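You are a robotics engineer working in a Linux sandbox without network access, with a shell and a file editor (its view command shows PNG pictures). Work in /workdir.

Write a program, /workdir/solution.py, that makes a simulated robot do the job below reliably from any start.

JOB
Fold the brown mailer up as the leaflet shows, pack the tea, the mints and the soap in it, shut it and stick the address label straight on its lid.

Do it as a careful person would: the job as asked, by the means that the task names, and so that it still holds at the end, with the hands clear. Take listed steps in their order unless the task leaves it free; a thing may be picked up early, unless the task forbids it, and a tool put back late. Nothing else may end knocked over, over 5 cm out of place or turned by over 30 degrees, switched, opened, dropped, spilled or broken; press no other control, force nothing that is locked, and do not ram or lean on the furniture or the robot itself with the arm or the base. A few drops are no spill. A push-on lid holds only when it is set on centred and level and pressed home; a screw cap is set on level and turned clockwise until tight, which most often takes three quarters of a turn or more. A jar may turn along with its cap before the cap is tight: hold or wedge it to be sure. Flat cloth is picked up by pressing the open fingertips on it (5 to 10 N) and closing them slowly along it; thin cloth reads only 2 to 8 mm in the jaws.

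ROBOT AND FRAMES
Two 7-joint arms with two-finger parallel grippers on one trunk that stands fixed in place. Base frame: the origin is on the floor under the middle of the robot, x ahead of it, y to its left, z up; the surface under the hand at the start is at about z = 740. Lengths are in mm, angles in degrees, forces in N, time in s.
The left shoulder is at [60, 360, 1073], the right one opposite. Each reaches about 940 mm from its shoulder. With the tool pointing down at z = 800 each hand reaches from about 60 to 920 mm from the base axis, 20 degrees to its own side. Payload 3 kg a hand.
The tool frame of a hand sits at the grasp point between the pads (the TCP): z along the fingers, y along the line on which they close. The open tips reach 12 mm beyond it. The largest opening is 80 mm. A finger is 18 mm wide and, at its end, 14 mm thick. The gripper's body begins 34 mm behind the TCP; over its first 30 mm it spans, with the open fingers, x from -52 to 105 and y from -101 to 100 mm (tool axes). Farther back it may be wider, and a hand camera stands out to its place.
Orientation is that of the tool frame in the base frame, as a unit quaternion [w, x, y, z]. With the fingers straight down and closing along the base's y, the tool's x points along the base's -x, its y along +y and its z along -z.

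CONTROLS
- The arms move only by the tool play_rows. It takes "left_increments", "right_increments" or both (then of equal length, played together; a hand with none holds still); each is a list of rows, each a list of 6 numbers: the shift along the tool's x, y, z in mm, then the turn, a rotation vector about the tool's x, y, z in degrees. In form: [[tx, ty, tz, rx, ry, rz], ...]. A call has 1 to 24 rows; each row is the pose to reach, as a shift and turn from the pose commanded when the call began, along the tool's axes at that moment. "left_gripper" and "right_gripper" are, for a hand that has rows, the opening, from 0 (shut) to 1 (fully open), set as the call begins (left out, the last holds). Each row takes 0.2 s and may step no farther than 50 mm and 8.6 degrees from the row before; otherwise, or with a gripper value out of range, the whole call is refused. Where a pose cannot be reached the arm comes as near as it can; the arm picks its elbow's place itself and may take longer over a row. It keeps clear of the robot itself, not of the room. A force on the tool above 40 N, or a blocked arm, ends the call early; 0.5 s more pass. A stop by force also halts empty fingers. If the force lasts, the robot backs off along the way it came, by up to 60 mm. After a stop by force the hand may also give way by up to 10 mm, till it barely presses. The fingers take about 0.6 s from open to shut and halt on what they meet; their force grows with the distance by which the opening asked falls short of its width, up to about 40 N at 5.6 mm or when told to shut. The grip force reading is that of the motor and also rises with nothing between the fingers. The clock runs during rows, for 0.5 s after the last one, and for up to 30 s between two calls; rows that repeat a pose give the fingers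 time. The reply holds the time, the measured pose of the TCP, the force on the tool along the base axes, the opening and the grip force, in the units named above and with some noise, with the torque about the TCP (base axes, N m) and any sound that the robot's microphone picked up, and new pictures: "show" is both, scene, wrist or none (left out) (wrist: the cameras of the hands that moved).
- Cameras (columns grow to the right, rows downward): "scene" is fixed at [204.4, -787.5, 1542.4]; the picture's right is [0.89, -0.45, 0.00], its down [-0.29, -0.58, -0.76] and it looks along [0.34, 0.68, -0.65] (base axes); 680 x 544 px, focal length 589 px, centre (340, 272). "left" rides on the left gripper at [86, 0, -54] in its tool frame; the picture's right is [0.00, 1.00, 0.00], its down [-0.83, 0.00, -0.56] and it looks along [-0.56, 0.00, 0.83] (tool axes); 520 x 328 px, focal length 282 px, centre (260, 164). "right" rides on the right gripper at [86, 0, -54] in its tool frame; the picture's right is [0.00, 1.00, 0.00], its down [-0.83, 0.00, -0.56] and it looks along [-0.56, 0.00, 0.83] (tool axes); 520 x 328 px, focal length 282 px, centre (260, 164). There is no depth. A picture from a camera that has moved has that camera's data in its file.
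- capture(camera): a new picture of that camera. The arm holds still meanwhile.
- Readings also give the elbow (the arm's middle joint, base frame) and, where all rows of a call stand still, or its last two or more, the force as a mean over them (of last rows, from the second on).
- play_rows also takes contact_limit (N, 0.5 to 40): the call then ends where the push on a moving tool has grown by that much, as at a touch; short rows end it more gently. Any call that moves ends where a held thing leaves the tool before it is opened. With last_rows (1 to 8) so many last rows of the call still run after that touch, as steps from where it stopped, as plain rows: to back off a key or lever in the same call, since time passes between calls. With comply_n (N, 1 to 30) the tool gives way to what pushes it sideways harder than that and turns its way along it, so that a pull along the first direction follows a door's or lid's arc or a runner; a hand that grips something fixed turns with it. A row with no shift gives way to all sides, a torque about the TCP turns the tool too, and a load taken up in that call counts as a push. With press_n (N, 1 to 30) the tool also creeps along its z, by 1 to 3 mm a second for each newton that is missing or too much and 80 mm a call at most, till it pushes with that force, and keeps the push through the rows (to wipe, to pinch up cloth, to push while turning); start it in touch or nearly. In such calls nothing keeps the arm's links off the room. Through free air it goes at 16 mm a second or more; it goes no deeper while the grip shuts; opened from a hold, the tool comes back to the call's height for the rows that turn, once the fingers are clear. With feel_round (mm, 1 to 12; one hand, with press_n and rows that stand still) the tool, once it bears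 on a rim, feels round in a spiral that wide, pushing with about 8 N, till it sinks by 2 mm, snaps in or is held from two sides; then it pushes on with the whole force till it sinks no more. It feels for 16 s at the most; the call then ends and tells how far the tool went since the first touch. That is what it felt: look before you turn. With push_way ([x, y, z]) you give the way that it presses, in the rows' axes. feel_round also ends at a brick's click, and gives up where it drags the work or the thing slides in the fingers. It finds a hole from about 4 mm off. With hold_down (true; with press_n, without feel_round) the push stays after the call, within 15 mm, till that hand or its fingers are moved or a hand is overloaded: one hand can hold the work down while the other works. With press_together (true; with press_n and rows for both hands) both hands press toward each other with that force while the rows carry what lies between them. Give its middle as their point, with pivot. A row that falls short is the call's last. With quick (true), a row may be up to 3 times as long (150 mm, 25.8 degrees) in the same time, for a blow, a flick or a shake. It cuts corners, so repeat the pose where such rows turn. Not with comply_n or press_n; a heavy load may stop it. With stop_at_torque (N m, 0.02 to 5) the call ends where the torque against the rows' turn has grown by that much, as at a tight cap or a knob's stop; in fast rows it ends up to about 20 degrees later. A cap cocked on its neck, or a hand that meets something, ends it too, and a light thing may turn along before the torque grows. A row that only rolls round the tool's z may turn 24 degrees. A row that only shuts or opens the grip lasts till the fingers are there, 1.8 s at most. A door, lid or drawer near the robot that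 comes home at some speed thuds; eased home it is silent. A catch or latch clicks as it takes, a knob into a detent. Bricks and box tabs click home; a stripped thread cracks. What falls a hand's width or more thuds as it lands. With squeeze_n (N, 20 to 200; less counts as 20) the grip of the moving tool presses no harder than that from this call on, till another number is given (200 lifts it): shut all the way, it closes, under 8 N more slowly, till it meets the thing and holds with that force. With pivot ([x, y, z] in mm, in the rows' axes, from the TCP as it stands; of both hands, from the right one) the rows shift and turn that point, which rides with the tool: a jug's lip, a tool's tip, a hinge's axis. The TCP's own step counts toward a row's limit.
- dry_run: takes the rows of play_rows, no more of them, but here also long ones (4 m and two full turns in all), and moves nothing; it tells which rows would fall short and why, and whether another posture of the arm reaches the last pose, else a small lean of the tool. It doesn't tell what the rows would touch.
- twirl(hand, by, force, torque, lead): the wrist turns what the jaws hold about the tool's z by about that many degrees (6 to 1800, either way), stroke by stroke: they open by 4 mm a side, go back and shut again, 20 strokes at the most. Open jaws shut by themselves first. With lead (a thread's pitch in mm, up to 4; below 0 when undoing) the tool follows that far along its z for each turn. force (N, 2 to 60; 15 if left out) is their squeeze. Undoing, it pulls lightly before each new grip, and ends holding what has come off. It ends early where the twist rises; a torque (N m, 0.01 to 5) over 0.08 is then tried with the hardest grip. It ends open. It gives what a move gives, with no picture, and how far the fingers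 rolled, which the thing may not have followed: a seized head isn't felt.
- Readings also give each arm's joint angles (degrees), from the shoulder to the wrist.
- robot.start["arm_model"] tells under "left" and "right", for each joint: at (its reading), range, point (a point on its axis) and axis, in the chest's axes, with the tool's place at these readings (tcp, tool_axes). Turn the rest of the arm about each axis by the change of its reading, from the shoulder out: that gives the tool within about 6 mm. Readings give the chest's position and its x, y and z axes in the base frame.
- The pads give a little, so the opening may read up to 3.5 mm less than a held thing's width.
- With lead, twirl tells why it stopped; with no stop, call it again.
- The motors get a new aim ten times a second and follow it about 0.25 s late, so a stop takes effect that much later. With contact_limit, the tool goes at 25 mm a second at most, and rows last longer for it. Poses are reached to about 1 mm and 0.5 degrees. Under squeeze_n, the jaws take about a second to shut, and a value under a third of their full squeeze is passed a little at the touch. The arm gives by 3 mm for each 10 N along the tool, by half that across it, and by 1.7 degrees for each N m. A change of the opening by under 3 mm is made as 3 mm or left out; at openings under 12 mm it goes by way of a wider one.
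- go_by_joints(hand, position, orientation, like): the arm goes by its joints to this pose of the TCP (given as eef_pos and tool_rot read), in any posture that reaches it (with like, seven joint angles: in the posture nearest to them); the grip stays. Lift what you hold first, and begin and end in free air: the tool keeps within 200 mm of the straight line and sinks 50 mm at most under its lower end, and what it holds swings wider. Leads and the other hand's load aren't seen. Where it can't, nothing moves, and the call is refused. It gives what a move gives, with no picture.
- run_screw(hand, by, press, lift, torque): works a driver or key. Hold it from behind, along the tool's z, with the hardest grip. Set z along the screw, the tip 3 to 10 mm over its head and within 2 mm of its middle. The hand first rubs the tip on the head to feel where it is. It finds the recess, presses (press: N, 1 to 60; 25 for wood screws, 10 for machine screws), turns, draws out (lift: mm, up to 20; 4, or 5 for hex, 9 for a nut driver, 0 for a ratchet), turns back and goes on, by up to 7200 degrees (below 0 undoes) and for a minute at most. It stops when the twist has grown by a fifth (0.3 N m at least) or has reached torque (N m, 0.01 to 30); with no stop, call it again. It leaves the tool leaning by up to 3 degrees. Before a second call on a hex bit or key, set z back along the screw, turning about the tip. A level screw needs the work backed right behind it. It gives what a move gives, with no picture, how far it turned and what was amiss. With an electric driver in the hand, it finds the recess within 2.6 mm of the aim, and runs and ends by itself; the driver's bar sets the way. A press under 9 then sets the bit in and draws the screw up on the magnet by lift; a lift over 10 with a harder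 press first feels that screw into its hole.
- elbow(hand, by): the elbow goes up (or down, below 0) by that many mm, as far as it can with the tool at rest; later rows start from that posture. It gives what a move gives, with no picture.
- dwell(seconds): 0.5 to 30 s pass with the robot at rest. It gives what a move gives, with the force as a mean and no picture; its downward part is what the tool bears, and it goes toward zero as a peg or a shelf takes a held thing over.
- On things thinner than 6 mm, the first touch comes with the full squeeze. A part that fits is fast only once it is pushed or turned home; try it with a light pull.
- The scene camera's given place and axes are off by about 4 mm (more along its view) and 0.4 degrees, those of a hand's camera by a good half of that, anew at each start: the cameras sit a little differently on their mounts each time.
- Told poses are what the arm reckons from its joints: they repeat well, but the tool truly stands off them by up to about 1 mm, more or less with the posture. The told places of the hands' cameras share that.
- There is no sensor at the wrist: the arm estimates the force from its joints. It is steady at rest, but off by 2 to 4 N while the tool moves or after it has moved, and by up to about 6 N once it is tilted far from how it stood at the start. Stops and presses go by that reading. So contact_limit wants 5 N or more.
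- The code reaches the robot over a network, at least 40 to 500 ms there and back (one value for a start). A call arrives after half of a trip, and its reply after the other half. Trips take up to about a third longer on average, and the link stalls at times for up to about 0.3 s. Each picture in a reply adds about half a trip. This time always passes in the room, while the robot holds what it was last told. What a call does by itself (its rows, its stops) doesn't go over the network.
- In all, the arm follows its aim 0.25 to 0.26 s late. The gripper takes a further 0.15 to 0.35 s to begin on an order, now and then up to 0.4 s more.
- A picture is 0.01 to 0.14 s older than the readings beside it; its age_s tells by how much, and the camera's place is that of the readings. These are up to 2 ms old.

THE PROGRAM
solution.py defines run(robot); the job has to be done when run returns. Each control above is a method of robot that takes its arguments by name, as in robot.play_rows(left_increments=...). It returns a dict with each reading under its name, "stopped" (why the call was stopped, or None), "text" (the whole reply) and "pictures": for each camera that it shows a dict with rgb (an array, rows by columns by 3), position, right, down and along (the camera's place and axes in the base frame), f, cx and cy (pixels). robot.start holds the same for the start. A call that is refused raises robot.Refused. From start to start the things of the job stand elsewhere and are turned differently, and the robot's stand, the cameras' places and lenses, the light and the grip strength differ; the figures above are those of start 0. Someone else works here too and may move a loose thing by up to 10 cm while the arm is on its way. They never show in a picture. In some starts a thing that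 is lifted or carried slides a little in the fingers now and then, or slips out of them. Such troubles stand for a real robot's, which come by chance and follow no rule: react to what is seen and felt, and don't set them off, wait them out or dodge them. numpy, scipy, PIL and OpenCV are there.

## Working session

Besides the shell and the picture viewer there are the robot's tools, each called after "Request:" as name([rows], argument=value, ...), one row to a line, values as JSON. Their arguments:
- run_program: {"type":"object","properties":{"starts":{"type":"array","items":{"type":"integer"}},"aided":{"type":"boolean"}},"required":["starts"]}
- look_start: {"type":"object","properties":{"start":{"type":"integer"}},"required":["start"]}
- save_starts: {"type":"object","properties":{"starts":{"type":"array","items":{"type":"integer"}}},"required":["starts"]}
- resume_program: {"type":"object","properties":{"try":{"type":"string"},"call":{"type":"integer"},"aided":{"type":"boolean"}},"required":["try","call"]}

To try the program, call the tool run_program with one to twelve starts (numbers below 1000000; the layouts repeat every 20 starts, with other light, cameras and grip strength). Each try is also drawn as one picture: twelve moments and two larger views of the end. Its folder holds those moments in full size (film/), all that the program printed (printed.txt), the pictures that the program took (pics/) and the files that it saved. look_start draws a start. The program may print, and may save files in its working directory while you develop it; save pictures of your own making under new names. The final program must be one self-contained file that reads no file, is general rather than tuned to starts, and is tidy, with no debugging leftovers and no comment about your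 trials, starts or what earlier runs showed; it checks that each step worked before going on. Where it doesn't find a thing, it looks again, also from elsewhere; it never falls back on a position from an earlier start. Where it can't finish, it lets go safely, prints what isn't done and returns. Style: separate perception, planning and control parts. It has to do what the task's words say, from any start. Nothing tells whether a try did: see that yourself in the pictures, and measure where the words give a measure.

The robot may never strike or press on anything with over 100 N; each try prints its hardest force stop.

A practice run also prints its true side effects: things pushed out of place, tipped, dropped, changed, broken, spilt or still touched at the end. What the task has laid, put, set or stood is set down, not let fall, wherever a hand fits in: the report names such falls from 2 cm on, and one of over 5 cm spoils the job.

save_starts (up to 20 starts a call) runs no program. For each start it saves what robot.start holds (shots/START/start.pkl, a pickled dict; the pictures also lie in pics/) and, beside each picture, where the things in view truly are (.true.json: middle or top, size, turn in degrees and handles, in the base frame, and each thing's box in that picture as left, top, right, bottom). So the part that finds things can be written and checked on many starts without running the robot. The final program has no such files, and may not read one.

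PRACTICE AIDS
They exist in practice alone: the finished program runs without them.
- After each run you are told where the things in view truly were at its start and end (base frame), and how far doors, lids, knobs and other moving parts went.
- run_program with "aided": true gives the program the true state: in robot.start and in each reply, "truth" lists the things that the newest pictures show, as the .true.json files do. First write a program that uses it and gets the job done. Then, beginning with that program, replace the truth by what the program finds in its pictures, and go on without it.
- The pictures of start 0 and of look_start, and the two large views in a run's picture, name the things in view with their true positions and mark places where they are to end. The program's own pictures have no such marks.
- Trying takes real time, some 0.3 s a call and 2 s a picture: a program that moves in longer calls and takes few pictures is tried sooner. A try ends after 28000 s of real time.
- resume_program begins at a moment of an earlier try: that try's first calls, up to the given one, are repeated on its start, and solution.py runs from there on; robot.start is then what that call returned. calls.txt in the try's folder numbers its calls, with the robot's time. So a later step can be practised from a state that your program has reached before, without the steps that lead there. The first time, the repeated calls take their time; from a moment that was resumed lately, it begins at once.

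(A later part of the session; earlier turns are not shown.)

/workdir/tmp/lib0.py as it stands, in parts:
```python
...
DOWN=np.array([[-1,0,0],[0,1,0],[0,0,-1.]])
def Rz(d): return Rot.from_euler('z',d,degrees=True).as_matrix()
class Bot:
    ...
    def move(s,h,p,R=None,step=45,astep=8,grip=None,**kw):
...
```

View /workdir/tmp/a.png

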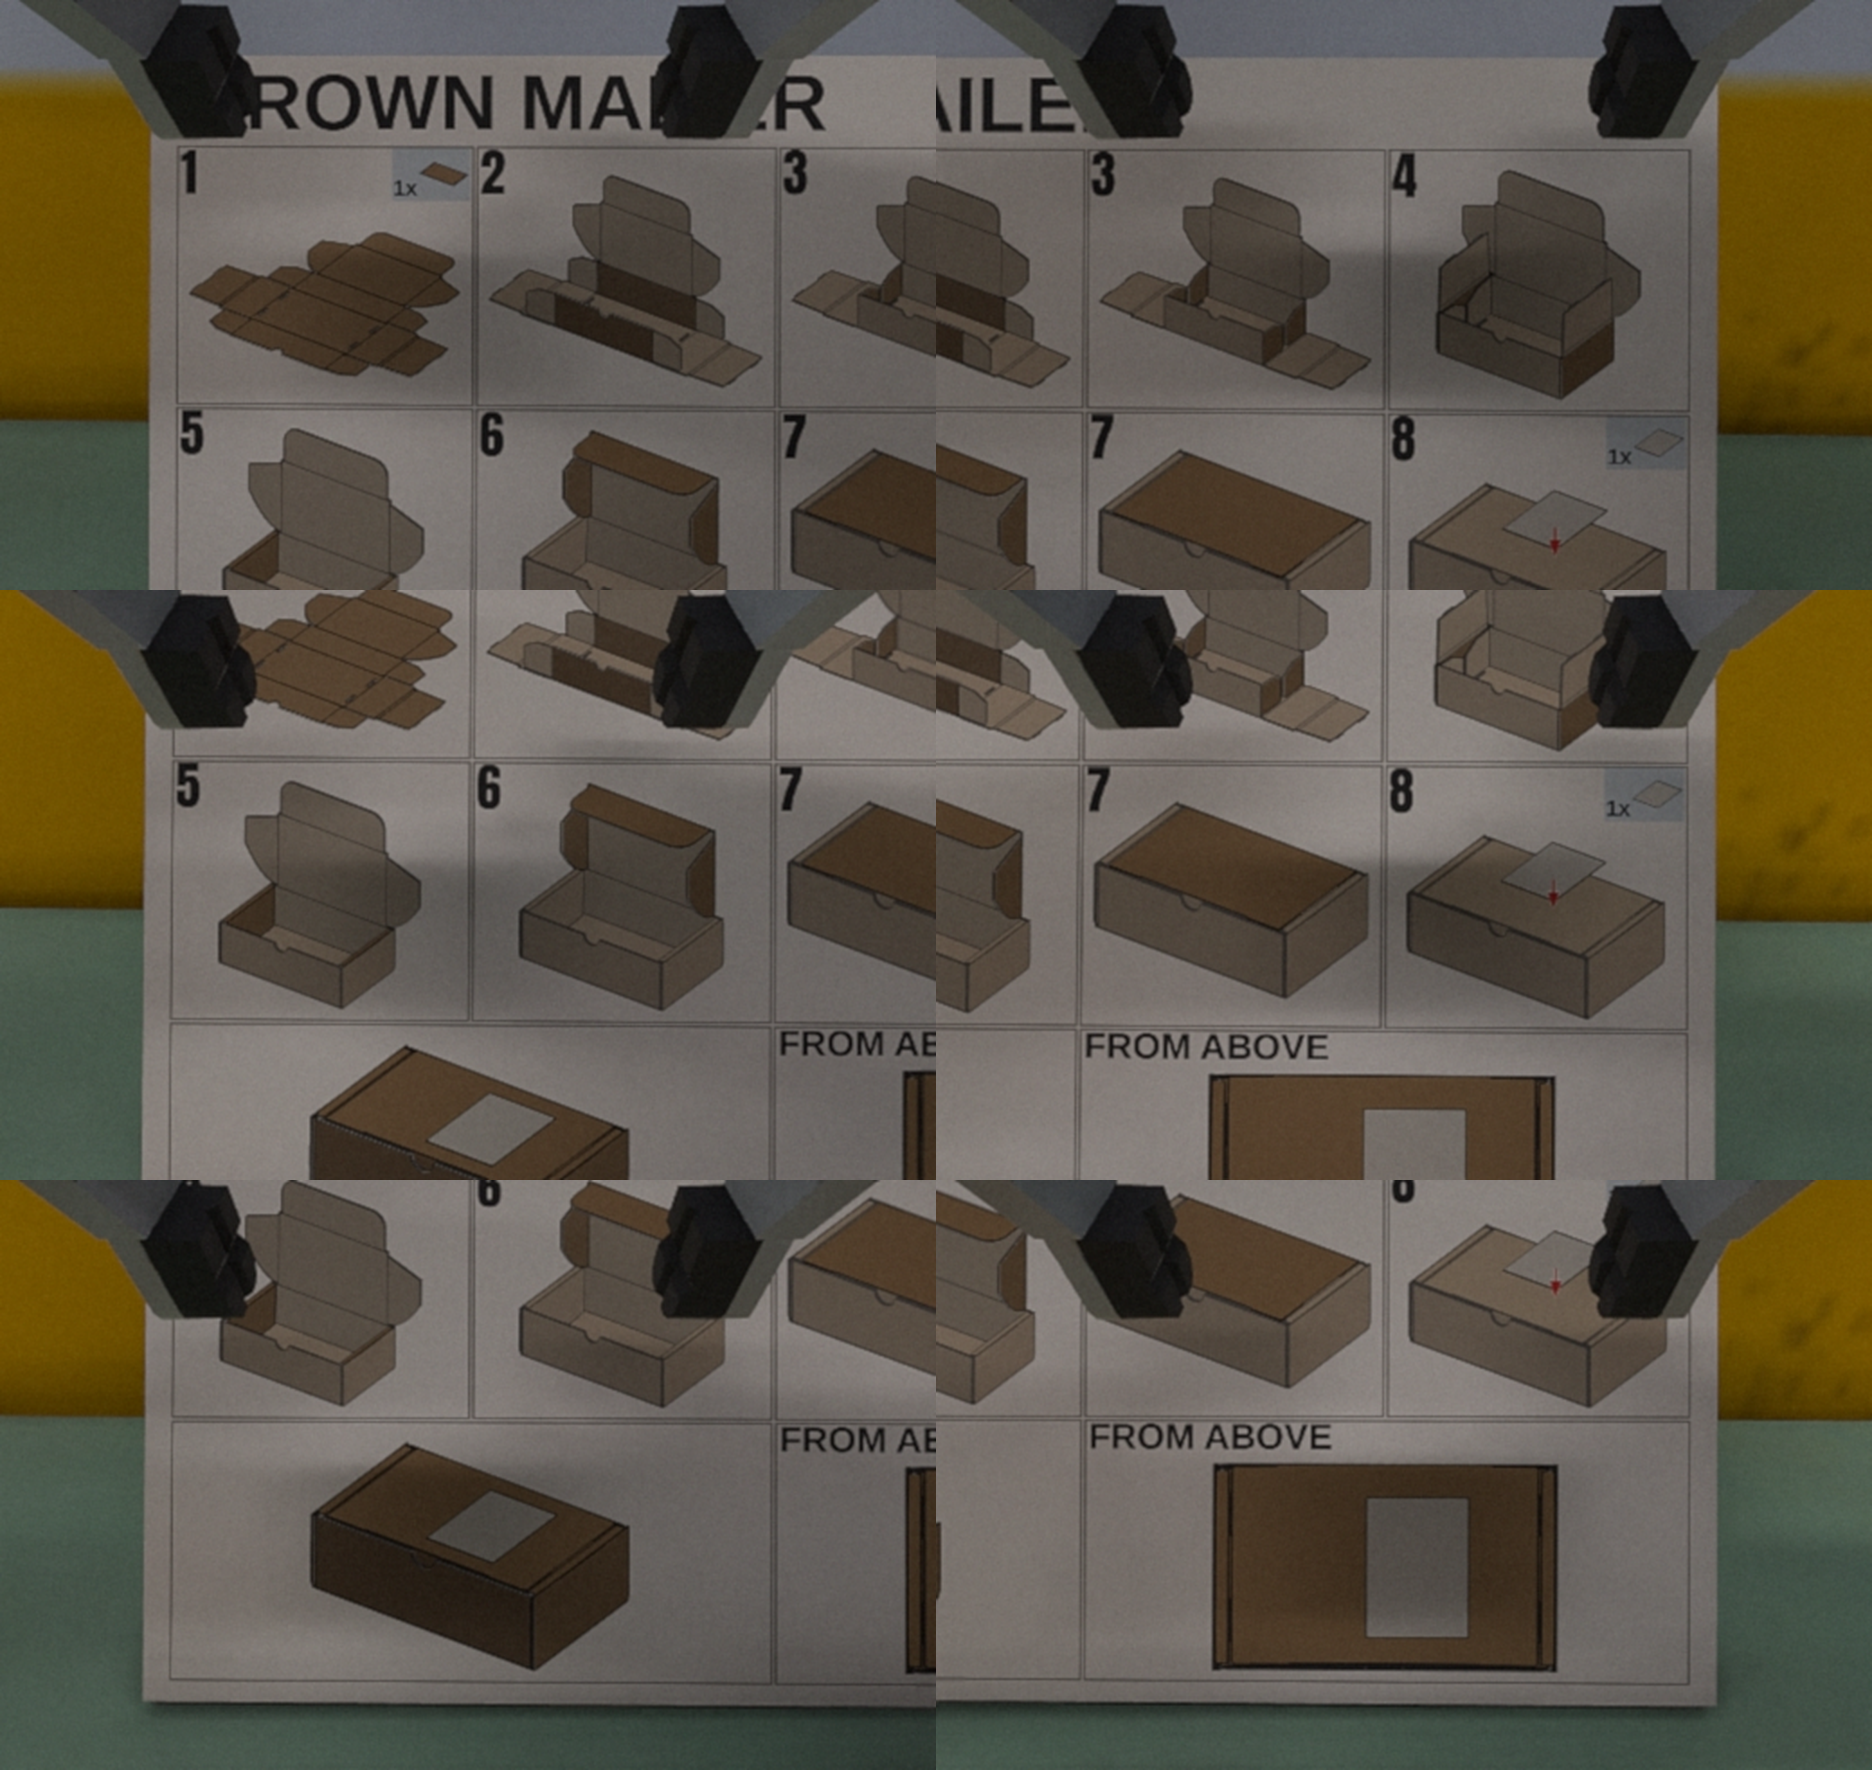

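```bash
cd /workdir
cat > tmp/rect.py <<'E'
import numpy as np, json, cv2
from PIL import Image
def load(f):
    d=json.load(open(f[:-4]+'.json')); d['rgb']=np.array(Image.open(f).convert('RGB')); return d
def proj(pic,P):
    d=np.asarray(P,float)-pic['position']; z=d@np.array(pic['along'])
    return np.stack([pic['cx']+pic['f']*(d@np.array(pic['right']))/z,pic['cy']+pic['f']*(d@np.array(pic['down']))/z],-1)
def rect(pic,c,yaw,xr,yr,z,s):
    a=np.radians(yaw); X,Y=np.meshgrid(np.arange(xr[0],xr[1],1/s),np.arange(yr[1],yr[0],-1/s))
    P=np.stack([c[0]+X*np.cos(a)-Y*np.sin(a),c[1]+X*np.sin(a)+Y*np.cos(a),X*0+z],-1)
    uv=(proj(pic,P)-0.5).astype(np.float32)
    return cv2.remap(pic['rgb'],uv[...,0],uv[...,1],cv2.INTER_CUBIC)
E
cat tmp/lib0.py > solution.py; cat >> solution.py <<'E'
def run(robot):
    b=Bot(robot)
    b.move('left',[450,400,1050])
    R=Rot.from_euler('y',34,degrees=True).as_matrix()@DOWN
    # start 13 mailer (463,-119), yaw -90
    for cx,cy,h in [(463,-119,330),(600,-119,330),(400,-260,150),(463,-290,150),(560,-240,150),(650,-220,150),(730,-170,150),(370,-119,150)]:
        p=np.array([cx,cy,743+h])-R@[86,0,-54]
        r=b.move('right',p,R); robot.capture(camera='right')
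    b.move('right',[500,-150,1000],DOWN)
    # look at the left hand
    b.move('left',[520,150,950],DOWN,grip=0.3)
    R=Rz(90)@Rot.from_euler('y',-56,degrees=True).as_matrix()@DOWN
    r=b.move('right',np.array([520,-150,980])-R@[86,0,-54],R); print(r['right_eef_pos'],r['left_eef_pos'],r['text']); robot.capture(camera='right')
    r=b.move('left',[520,150,950],Rz(-90)@DOWN,grip=0.3); robot.capture(camera='right'); print(r['text'])
    r=b.move('left',[520,30,985],Rz(-90)@DOWN,grip=0.3); robot.capture(camera='right'); print(r['text'])
    r=b.move('left',[520,150,950],Rz(-90)@DOWN,grip=0.0)
    r=b.move('left',[520,150,950],Rz(0)@DOWN,grip=0.0)
    r=b.move('left',[520,150,950],Rz(90)@DOWN,grip=0.0); robot.capture(camera='right'); print(r['text'])
E
```

```text
(no output)
```

Request:
run_program(starts=[13])

```text
start 13: the program ran to its end; ended at 38 s after 29 calls; force stops 0; side effects: none; picture: runs/004_start13/film.png
truly, at the start (base frame, mm): brown mailer middle [463.0, -119.0, 741.0], turned -90.0 degrees; tea middle [382.0, 261.0, 750.0], turned 133.0 degrees; brown mailer inside top [467.0, -119.0, 743.0], turned -90.0 degrees; mints middle [550.0, 344.0, 749.0], turned 37.0 degrees; soap middle [492.0, 215.0, 750.0], turned -41.0 degrees; address label middle [533.0, -353.0, 815.0], turned -101.0 degrees; label feeder middle [573.0, -361.0, 777.0], turned -101.0 degrees; brown mailer right lid wing middle [650.0, -235.0, 741.0], turned to 0.0 degrees (shut 90.0, open 0.0); brown mailer right back ear middle [556.0, -246.0, 741.0], turned to 0.0 degrees (shut 90.0, open 0.0); brown mailer lid middle [650.0, -119.0, 741.0], turned to -0.0 degrees (shut 90.0, open 0.0); brown mailer back wall middle [557.0, -119.0, 741.0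], turned to -0.0 degrees (shut 90.0, open 0.0); brown mailer right outer wall middle [463.0, -255.0, 741.0], turned to 0.0 degrees (shut 90.0, open 0.0); brown mailer tuck flap middle [738.0, -119.0, 741.0], turned to -0.0 degrees (shut 90.0, open 0.0); brown mailer left inner wall middle [463.0, 88.0, 741.0], turned to 0.0 degrees (shut 90.0, open 0.0); leaflet middle [872.0, -90.0, 873.0], turned -92.0 degrees; brown mailer right front ear middle [370.0, -246.0, 741.0], turned to -0.0 degrees (shut 90.0, open 0.0)
truly, at the end (base frame, mm): brown mailer middle [463.0, -119.0, 741.0], turned -90.0 degrees; tea middle [382.0, 261.0, 750.0], turned 133.0 degrees; mints middle [550.0, 344.0, 749.0], turned 37.0 degrees; soap middle [492.0, 215.0, 750.0], turned -41.0 degrees; address label middle [716.0, -303.0, 815.0], turned -161.0 degrees; brown mailer left inner wall middle [463.0, 88.0, 741.0], turned to 0.0 degrees (shut 90.0, open 0.0); brown mailer left wall top middle [463.0, 53.0, 741.0], turned to 0.0 degrees (shut 90.0, open 0.0); brown mailer left outer wall middle [463.0, 17.0, 741.0], turned to 0.0 degrees (shut 90.0, open 0.0); brown mailer left back ear middle [556.0, 9.0, 741.0], turned to 0.0 degrees (shut 90.0, open 0.0); brown mailer left lid wing middle [650.0, -3.0, 741.0], turned to 0.0 degrees (shut 90.0, open 0.0); brown mailer left front ear middle [370.0, 8.0, 741.0], turned to -0.0 degrees (shut 90.0, open 0.0); brown mailer back wall middle [557.0, -119.0, 741.0], turned to -0.0 degrees (shut 90.0, open 0.0); brown mailer front wall middle [369.0, -119.0, 741.0], turned to 0.0 degrees (shut 90.0, open 0.0); brown mailer lid middle [650.0, -119.0, 741.0], turned to -0.0 degrees (shut 90.0, open 0.0); brown mailer right front ear middle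 [370.0, -246.0, 741.0], turned to -0.0 degrees (shut 90.0, open 0.0); brown mailer right lid wing middle [650.0, -235.0, 741.0], turned to 0.0 degrees (shut 90.0, open 0.0)
truly, parts that move: brown mailer right lid wing turns from 90 (shut) to 0 (open) degrees: 0 at the start, 0 to 0 on the way, 0 at the end; brown mailer right back ear turns from 90 (shut) to 0 (open) degrees: 0 at the start, 0 to 0 on the way, 0 at the end; brown mailer lid turns from 90 (shut) to 0 (open) degrees: -0 at the start, -0 to -0 on the way, -0 at the end; brown mailer back wall turns from 90 (shut) to 0 (open) degrees: -0 at the start, -0 to -0 on the way, -0 at the end; brown mailer right outer wall turns from 90 (shut) to 0 (open) degrees: 0 at the start, 0 to 0 on the way, 0 at the end; brown mailer tuck flap turns from 90 (shut) to 0 (open) degrees: -0 at the start, -0 to -0 on the way, -0 at the end; brown mailer left inner wall turns from 90 (shut) to 0 (open) degrees: 0 at the start, 0 to 0 on the way, 0 at the end; brown mailer right front ear turns from 90 (shut) to 0 (open) degrees: -0 at the start, -0 to -0 on the way, -0 at the end
78.9, 1396.0]
right joints allow a turn about the tool's z of: [240.0, -80.0]
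chest position: [-0.4, -0.2, 1073.0]
chest axes: [[1.0, 0.0, 0.0002], [0.0, 1.0, 0.0001], [-0.0002, -0.0001, 1.0]]
time: 26.6
left_eef_pos: [520.9, 151.1, 951.3]
left_tool_rot: [0.0, 0.707, 0.708, 0.0]
left_wrist_force: [0.0, 1.5, 0.5]
left_torque: [-0.04, -0.1, -0.05]
left_grip_width: 23.6
left_grip_force: 0.0
left_joint angles: [8.4, 2.8, 16.0, 134.7, -1.2, 42.6, -64.7]
left_elbow: [149.9, 323.9, 1384.9]
right_eef_pos: [468.3, -89.2, 1021.4]
right_tool_rot: [0.334, -0.623, 0.625, 0.331]
right_wrist_force: [-0.3, -1.2, 1.8]
right_torque: [0.19, 0.02, 0.34]
right_grip_width: 80.0
right_grip_force: 0.0
right_joint angles: [56.0, -10.8, -34.0, 145.2, 73.6, 47.1, -124.0]
right_elbow: [103.1, -378.9, 1396.0]
left joints allow a turn about the tool's z of: [140.0, -180.0]
chest position: [-0.2, -0.1, 1073.0]
chest axes: [[1.0, 0.0, 0.0], [0.0, 1.0, 0.0], [0.0, 0.0, 1.0]]
time: 28.8
left_eef_pos: [520.6, 31.0, 985.2]
left_tool_rot: [0.0, 0.707, 0.707, 0.0]
left_wrist_force: [-2.6, -0.1, -0.1]
left_torque: [0.19, -0.31, 0.11]
left_grip_width: 23.6
left_grip_force: 0.0
left_joint angles: [15.2, 9.3, 20.8, 120.8, -4.3, 50.6, -51.5]
left_elbow: [175.0, 298.0, 1372.0]
right_eef_pos: [468.3, -89.2, 1021.4]
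right_tool_rot: [0.334, -0.623, 0.625, 0.331]
right_wrist_force: [-0.6, -0.7, 1.3]
right_torque: [0.24, 0.1, 0.16]
right_grip_width: 80.0
right_grip_force: 0.2
right_joint angles: [56.0, -10.8, -34.0, 145.2, 73.6, 47.1, -124.0]
right_elbow: [103.1, -378.9, 1396.0]
left joints allow a turn about the tool's z of: [160.0, -170.0]
chest position: [-0.2, -0.1, 1073.0]
chest axes: [[1.0, 0.0, 0.0], [0.0, 1.0, 0.0], [0.0, 0.0, 1.0]]
time: 37.7
left_eef_pos: [520.3, 149.9, 950.1]
left_tool_rot: [-0.003, 0.709, -0.705, 0.001]
left_wrist_force: [-1.1, 0.6, 0.4]
left_torque: [-0.03, -0.34, -0.13]
left_grip_width: 0.0
left_grip_force: 31.6
left_joint angles: [13.6, 2.7, 10.9, 135.0, -1.1, 42.1, 115.7]
left_elbow: [148.9, 321.9, 1385.0]
right_eef_pos: [468.2, -89.4, 1021.4]
right_tool_rot: [0.334, -0.623, 0.625, 0.331]
right_wrist_force: [-0.2, -0.9, 1.0]
right_torque: [0.33, -0.08, 0.15]
right_grip_width: 80.0
right_grip_force: 0.0
right_joint angles: [56.0, -10.8, -34.0, 145.2, 73.6, 47.1, -124.0]
right_elbow: [103.1, -378.9, 1396.0]
left joints allow a turn about the tool's z of: [320.0, 0.0]
chest position: [-0.1, -0.1, 1073.0]
chest axes: [[1.0, 0.0, -0.0001], [0.0, 1.0, 0.0], [0.0001, 0.0, 1.0]]
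```

```bash
cd /workdir && python3 - <<'E'
from PIL import Image
import glob
fs=sorted(glob.glob('runs/004_start13/pics/0*.png'))[3:]
print(fs)
ims=[Image.open(f).rotate(180) for f in fs]
W=Image.new('RGB',(520*3,328*4))
for k,i in enumerate(ims): W.paste(i,((k%3)*520,(k//3)*328))
W.save('tmp/a.png')
E
head -c 600 runs/004_start13/printed.txt
```

```text
['runs/004_start13/pics/003_right.png', 'runs/004_start13/pics/005_right.png', 'runs/004_start13/pics/008_right.png', 'runs/004_start13/pics/010_right.png', 'runs/004_start13/pics/012_right.png', 'runs/004_start13/pics/014_right.png', 'runs/004_start13/pics/017_right.png', 'runs/004_start13/pics/019_right.png', 'runs/004_start13/pics/024_right.png', 'runs/004_start13/pics/027_right.png', 'runs/004_start13/pics/029_right.png', 'runs/004_start13/pics/034_right.png']
[468.3, -89.3, 1021.6] [520.6, 151.2, 951.4] time: 23.3
left_eef_pos: [520.6, 151.2, 951.4]
left_tool_rot: [0.002, -0.001, 1.0, -0.001]
left_wrist_force: [-1.4, 0.2, -0.1]
left_torque: [0.08, -0.28, -0.09]
left_grip_width: 23.6
left_grip_force: 0.1
left_joint angles: [10.6, 2.6, 13.8, 134.9, -1.0, 42.3, 25.2]
left_elbow: [149.0, 323.0, 1385.1]
right_eef_pos: [468.3, -89.3, 1021.6]
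right_tool_rot: [-0.335, 0.624, -0.623, -0.331]
right_wrist_force: [-0.3, -1.4, 1.8]
right_torque: [0.32, -0.06, 0.2]
right_grip_width: 80.0
right_grip_force: 0.0
right_joint angles: [56.0, -10.7, -34.1, 145.1, 73.5,
```

View /workdir/tmp/a.png

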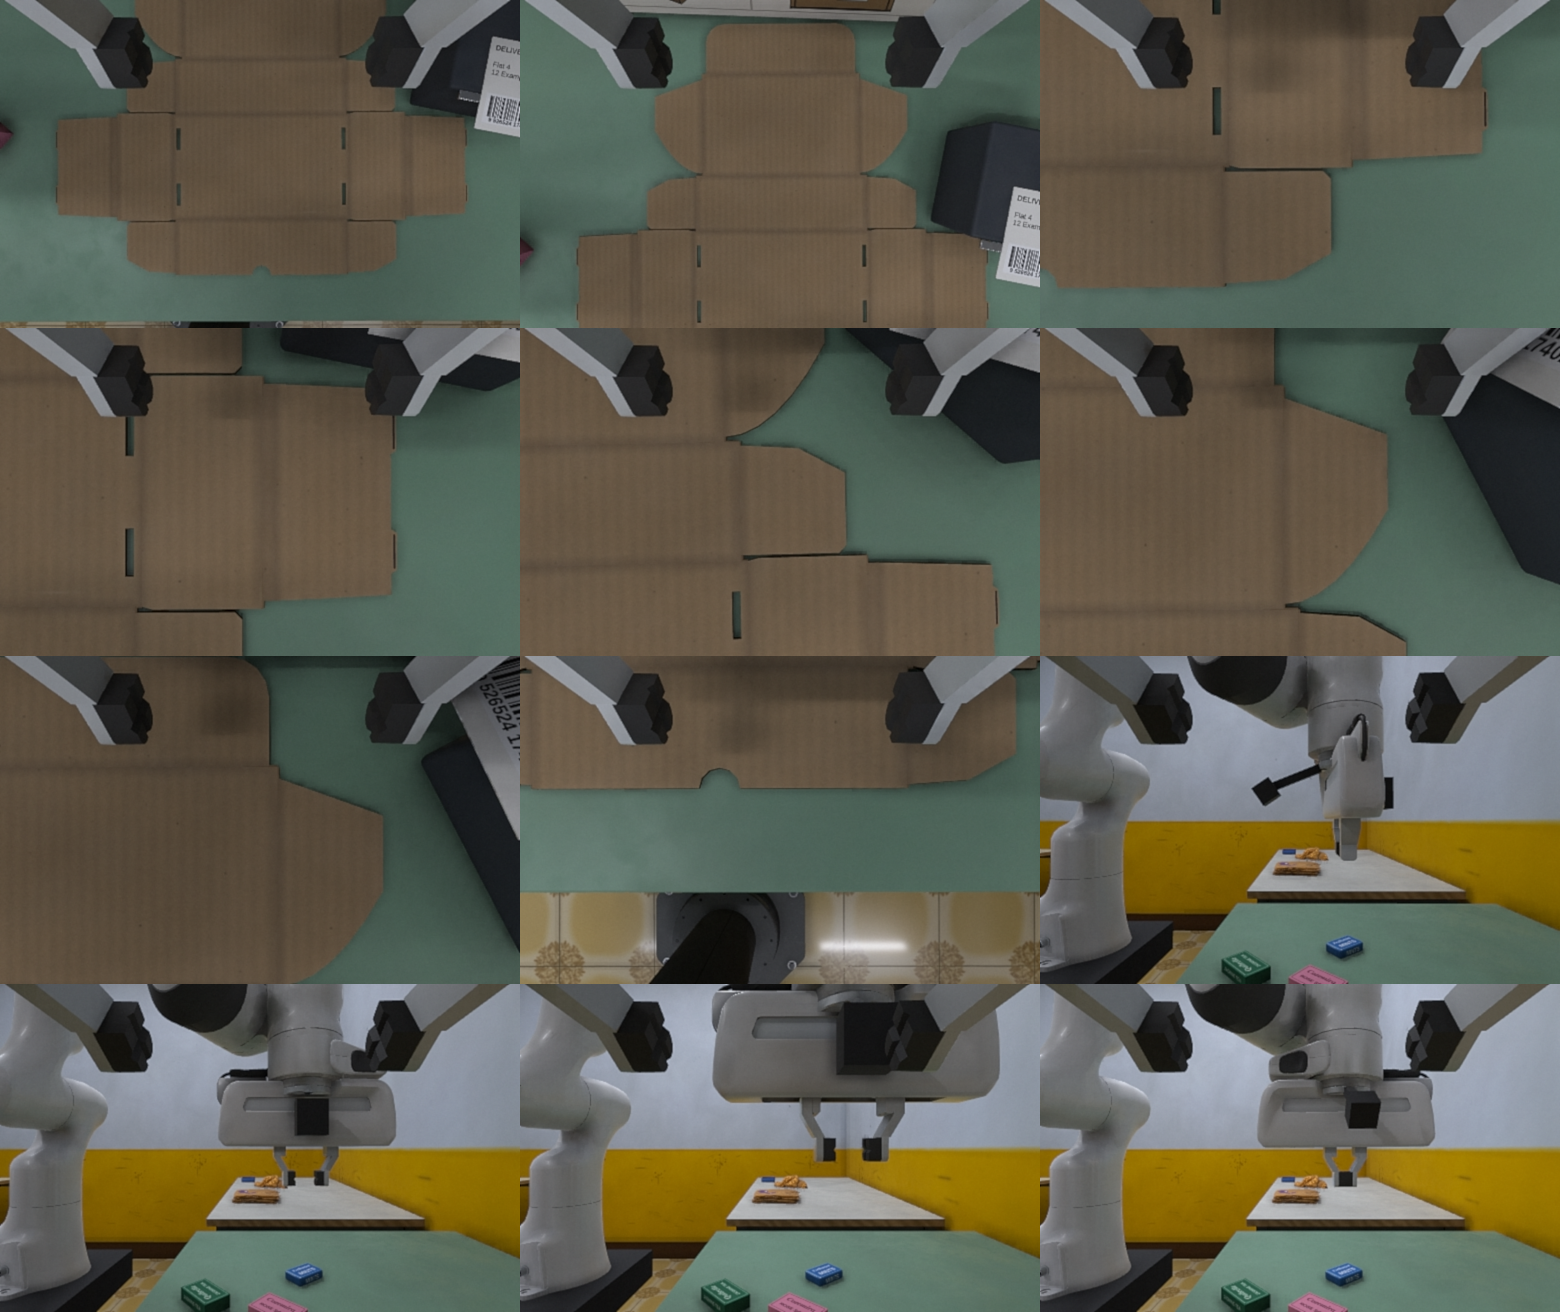

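View /workdir/runs/004_start13/film.png

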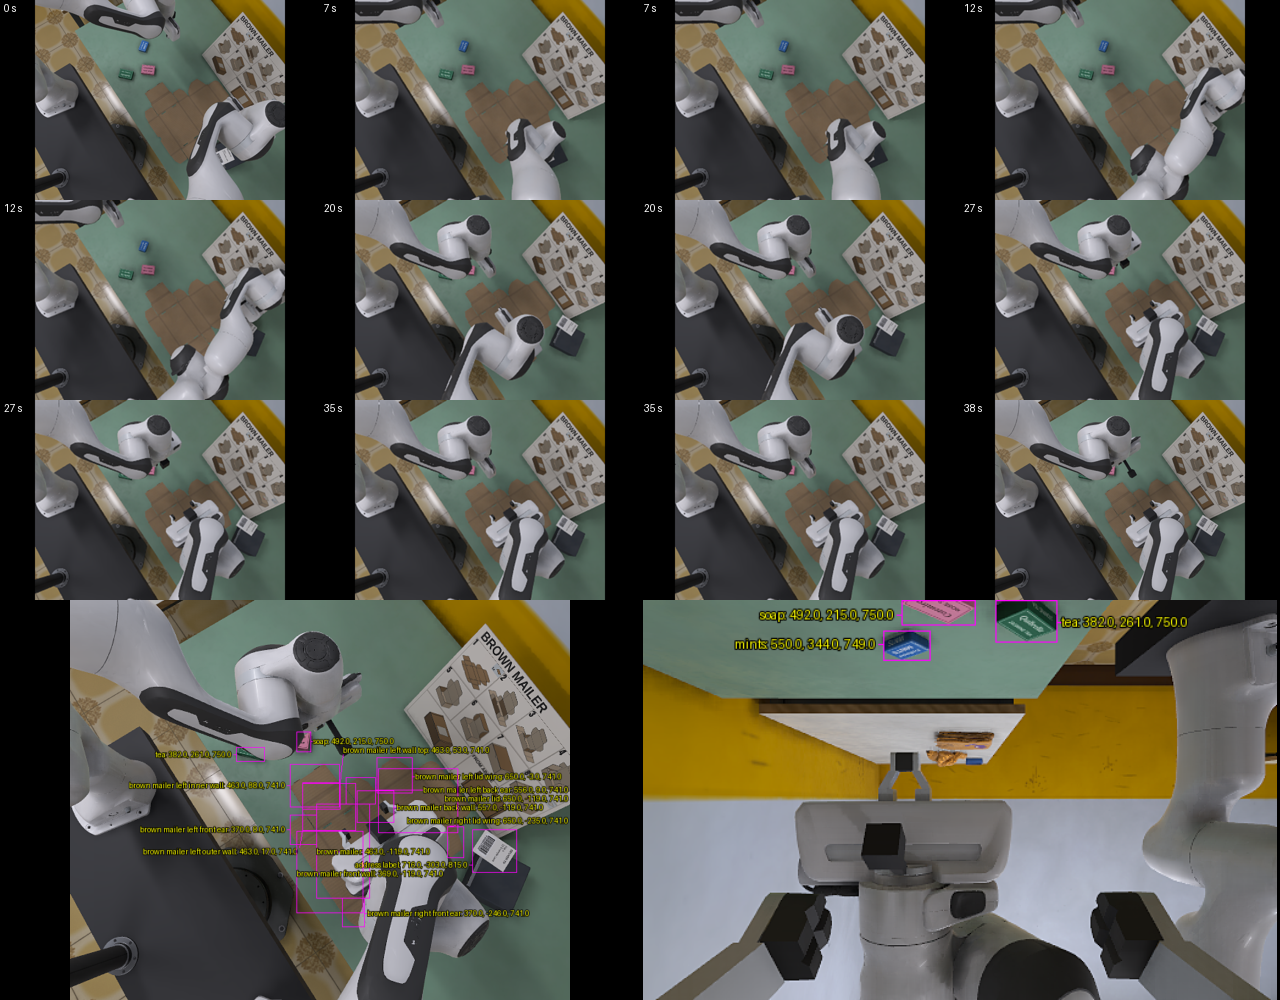

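```bash
cd /workdir && python3 - <<'E'
import sys; sys.path.insert(0,'tmp')
from rect import *
d='runs/004_start13/pics/'
def grid(im,xr,yr,s,st=10):
    im=np.clip(im*1.6,0,255).astype(np.uint8).copy()
    for x in range(int(np.ceil(xr[0]/st))*st,xr[1],st):
        for y in range(int(np.ceil(yr[0]/st))*st,yr[1],st):
            cv2.circle(im,(int((x-xr[0])*s),int((yr[1]-y)*s)),1,(255,0,0) if (x%50==0 or y%50==0) else (0,0,255),-1)
        if x%20==0: cv2.putText(im,str(x),(int((x-xr[0])*s)-10,10),0,0.35,(255,255,0),1)
    for y in range(int(np.ceil(yr[0]/20))*20,yr[1],20): cv2.putText(im,str(y),(0,int((yr[1]-y)*s)+4),0,0.35,(255,255,0),1)
    return im
s=4
A=[]
for f,xr,yr in [('010',(70,260),(-80,70)),('008',(70,260),(-140,10)),('012',(70,260),(10,160)),('014',(70,260),(115,265)),]:
    A.append(grid(rect(load(d+f+'_right.png'),(463,-119),-90,xr,yr,743,s),xr,yr,s))
Image.fromarray(np.vstack([np.hstack(A[:2]),np.hstack(A[2:])])).save('tmp/a.png')
# finger
p=load(d+'029_right.png')
# left tool frame: pos (520.6,31,985.2), y_tool=+x base , z down
X,Z=np.meshgrid(np.arange(-120,120,1/6),np.arange(-110,20,1/6))
P=np.stack([520.6+X,31-9+0*X,985.2-Z],-1)
uv=(proj(p,P)-0.5).astype(np.float32)
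im=cv2.remap(p['rgb'],uv[...,0],uv[...,1],cv2.INTER_CUBIC)
Image.fromarray(grid(im,(-120,120),(-20,110),6)).save('tmp/b.png')
E
```

```text
(no output)
```

View /workdir/tmp/a.png

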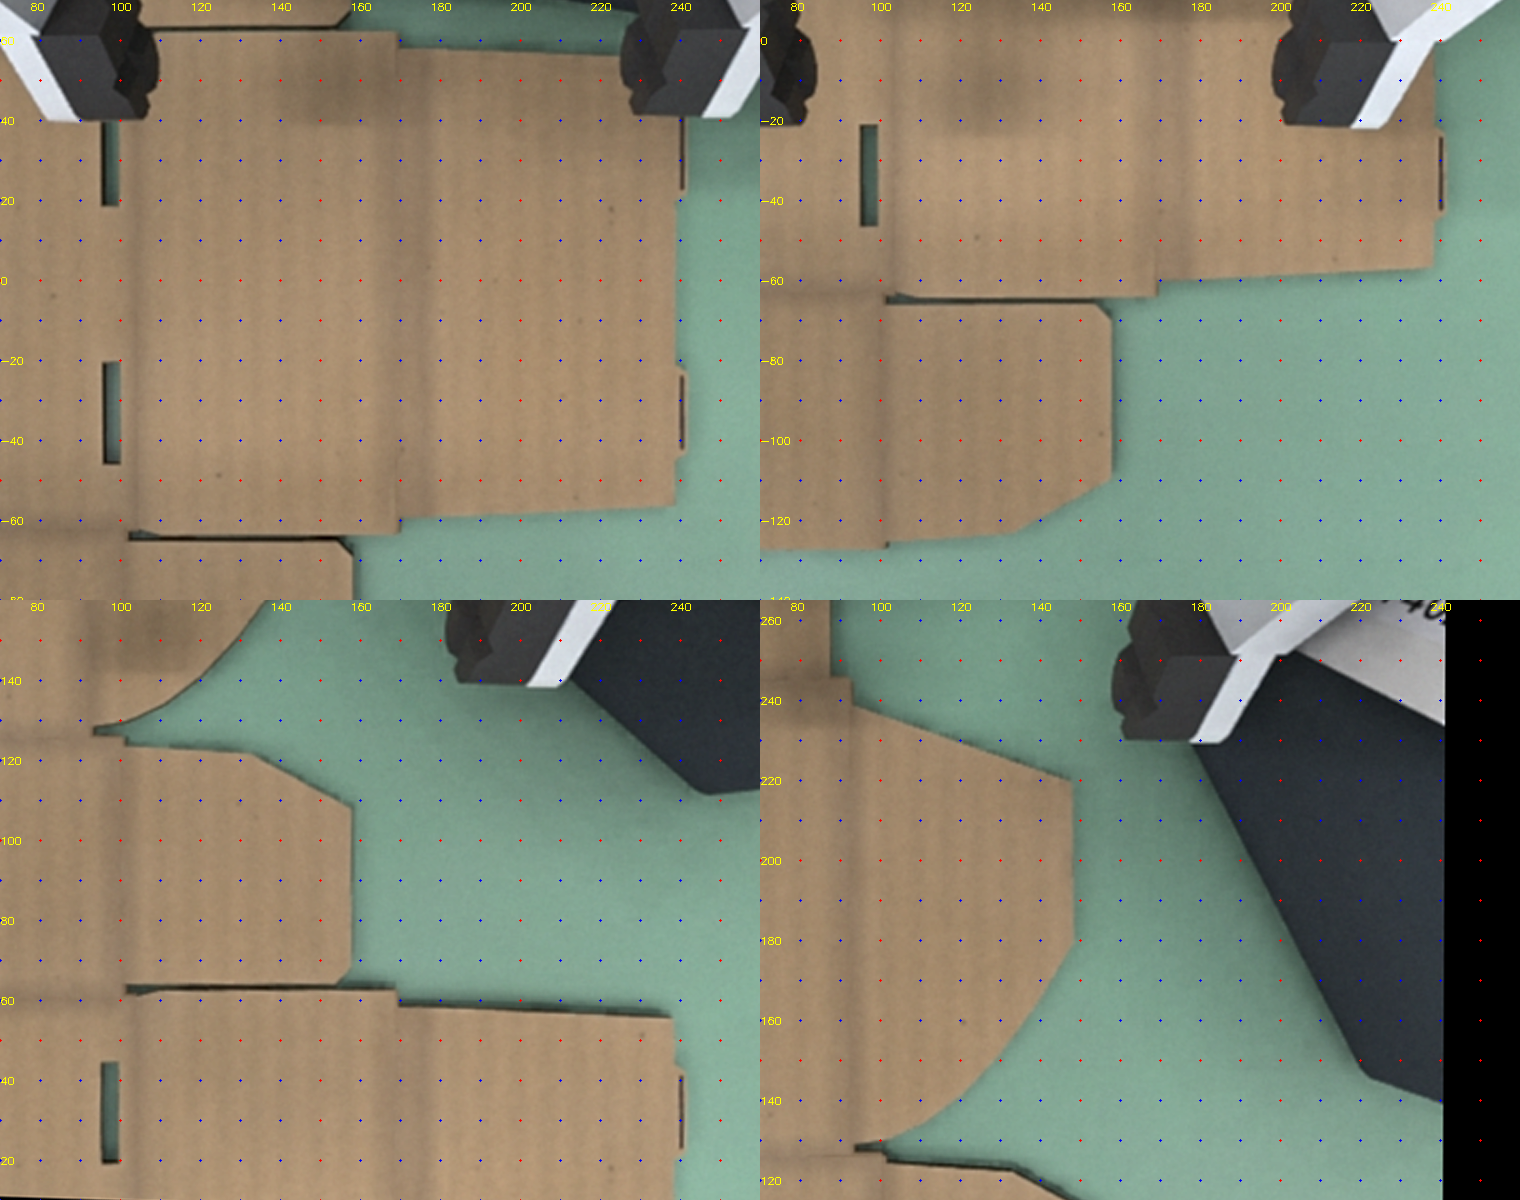

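View /workdir/tmp/b.png

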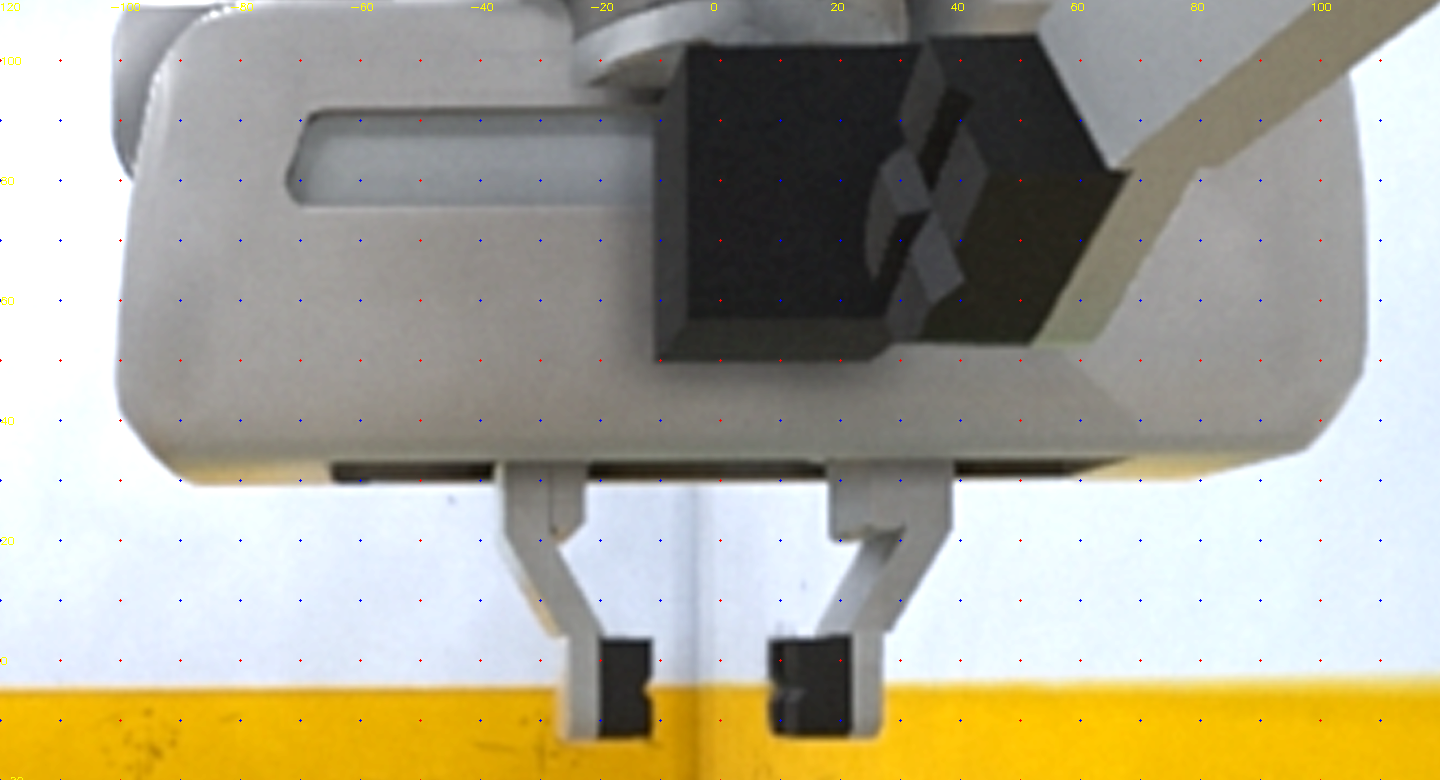

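```bash
cd /workdir
cat > tmp/lib1.py <<'E'
import numpy as np, math
from scipy.spatial.transform import Rotation as Rot
def q2R(q): return Rot.from_quat([q[1],q[2],q[3],q[0]]).as_matrix()
def unit(v): v=np.asarray(v,float); return v/np.linalg.norm(v)
def Rz(d): return Rot.from_euler('z',d,degrees=True).as_matrix()
def Rx(d): return Rot.from_euler('x',d,degrees=True).as_matrix()
def Ry(d): return Rot.from_euler('y',d,degrees=True).as_matrix()
DOWN=np.array([[-1,0,0],[0,1,0],[0,0,-1.]])
def V(*a): return np.array(a,float)
def interp(a,poses,step=45,astep=8):
    out=[]; p0,R0=a
    for p,R in poses:
        p=np.asarray(p,float); R=R0 if R is None else R
        rv=Rot.from_matrix(R0.T@R).as_rotvec()
        n=max(1,math.ceil(np.linalg.norm(p-p0)/step),math.ceil(np.degrees(np.linalg.norm(rv))/astep))
        out+=[(p0+(p-p0)*i/n,R0@Rot.from_rotvec(rv*i/n).as_matrix()) for i in range(1,n+1)]
        p0,R0=p,R
    return out
class Bot:
    def __init__(s,robot):
        s.r=robot; s.last=robot.start; s.cmd={}; s.T={}
        for h in('left','right'): s.sync(h)
        s.take(robot.start)
    def meas(s,h): return (np.array(s.last[h+'_eef_pos'],float),q2R(s.last[h+'_tool_rot']))
    def sync(s,h): s.cmd[h]=s.meas(h)
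    def take(s,r):
        t=r.get('truth') or []
        t=t['things'] if isinstance(t,dict) else t
        for x in t: s.T[x['name'].replace('brown mailer ','')]=x
        return t
    def look(s,*cams,tag=''):
        seen={}
        for c in cams or ['scene']:
            r=s.r.capture(camera=c)
            for x in s.take(r): seen[x['name'].replace('brown mailer ','')]=x
        m=seen.get('brown mailer')
        print('  LOOK',tag,(m['centre'],m['yaw'],m['tilt']) if m else '',{''.join(w[0] for w in k.split()) if k!='lid' else k:v['now'] for k,v in sorted(seen.items()) if 'now' in v and abs(v['now'])>0.5})
    def play(s,paths,grip=None,step=45,astep=8,verbose=False,**kw):
        P={h:interp(s.cmd[h],p,step,astep) for h,p in paths.items()}
        n=max(len(p) for p in P.values())
        for h in P: P[h]+=[P[h][-1]]*(n-len(P[h]))
        for i in range(0,n,24):
            a={}
            for h in P:
                p0,R0=s.cmd[h]
                a[h+'_increments']=[[float(v) for v in list(R0.T@(p-p0))+list(Rot.from_matrix(R0.T@R).as_rotvec(degrees=True))] for p,R in P[h][i:i+24]]
                if grip and h in grip and i==0: a[h+'_gripper']=grip[h]/80
            s.last=s.r.play_rows(**a,**kw)
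            for h in P: s.cmd[h]=P[h][i:i+24][-1]
            extra=[l for l in s.last['text'].split('\n') if not l.startswith(('time','left_','right_','chest','left joints','right joints'))]
            if extra: print('   TXT',extra)
            if s.last['stopped']:
                for h in P: s.sync(h)
                break
        if verbose:
            for h in P: s.rep(h)
        return s.last
    def rep(s,h,tag=''):
        p,R=s.meas(h); c,Rc=s.cmd[h]
        print(f"  {tag} t={s.last['time']} {h} p={p} err={np.round(p-c,1)} rerr={np.round(Rot.from_matrix(R@Rc.T).as_rotvec(degrees=True),1)} F={s.last[h+'_wrist_force']} w={s.last[h+'_grip_width']} g={s.last[h+'_grip_force']}")
    def move(s,h,p,R=None,grip=None,**kw):
        return s.play({h:[(p,R)]},grip=None if grip is None else {h:grip},**kw)
    def rel(s,h,d,**kw): return s.move(h,s.cmd[h][0]+d,**kw)
    def grip(s,h,w,n=3,**kw): return s.play({h:[s.cmd[h]]*n},grip={h:w},**kw)
E
cat tmp/lib1.py > solution.py; cat >> solution.py <<'E'
def run(robot):
    b=Bot(robot)
    # start 13: mailer (463,-119) yaw -90 ; front edge at x=336.3
    b.play({'left':[([463,40,800],Rx(-20)@DOWN)],'right':[([300,-150,800],Rz(180)@DOWN)]},grip={'left':0,'right':0},verbose=True)
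    b.move('left',[463,10,760],verbose=True)
    b.play({'left':[b.cmd['left']]*8},press_n=10,hold_down=True,verbose=True)
    b.move('right',[315,-150,760],verbose=True)
    b.move('right',[315,-150,745],contact_limit=5,verbose=True)
    z=b.meas('right')[0][2]
    b.move('right',[315,-150,758],verbose=True); b.sync('right')
    b.move('right',[315,-150,753],verbose=True)
    b.move('right',[326,-150,753],verbose=True)
    b.move('right',[329,-150,753],verbose=True,step=1)
    b.look()
    hx=463-61.5
    for a in (5,10,20,30):
        r=65.2-1.5
        b.move('right',[hx-r*math.cos(math.radians(a))-9,-150,753+r*math.sin(math.radians(a))],step=2,verbose=True)
        b.look()
E
```

```text
(no output)
```

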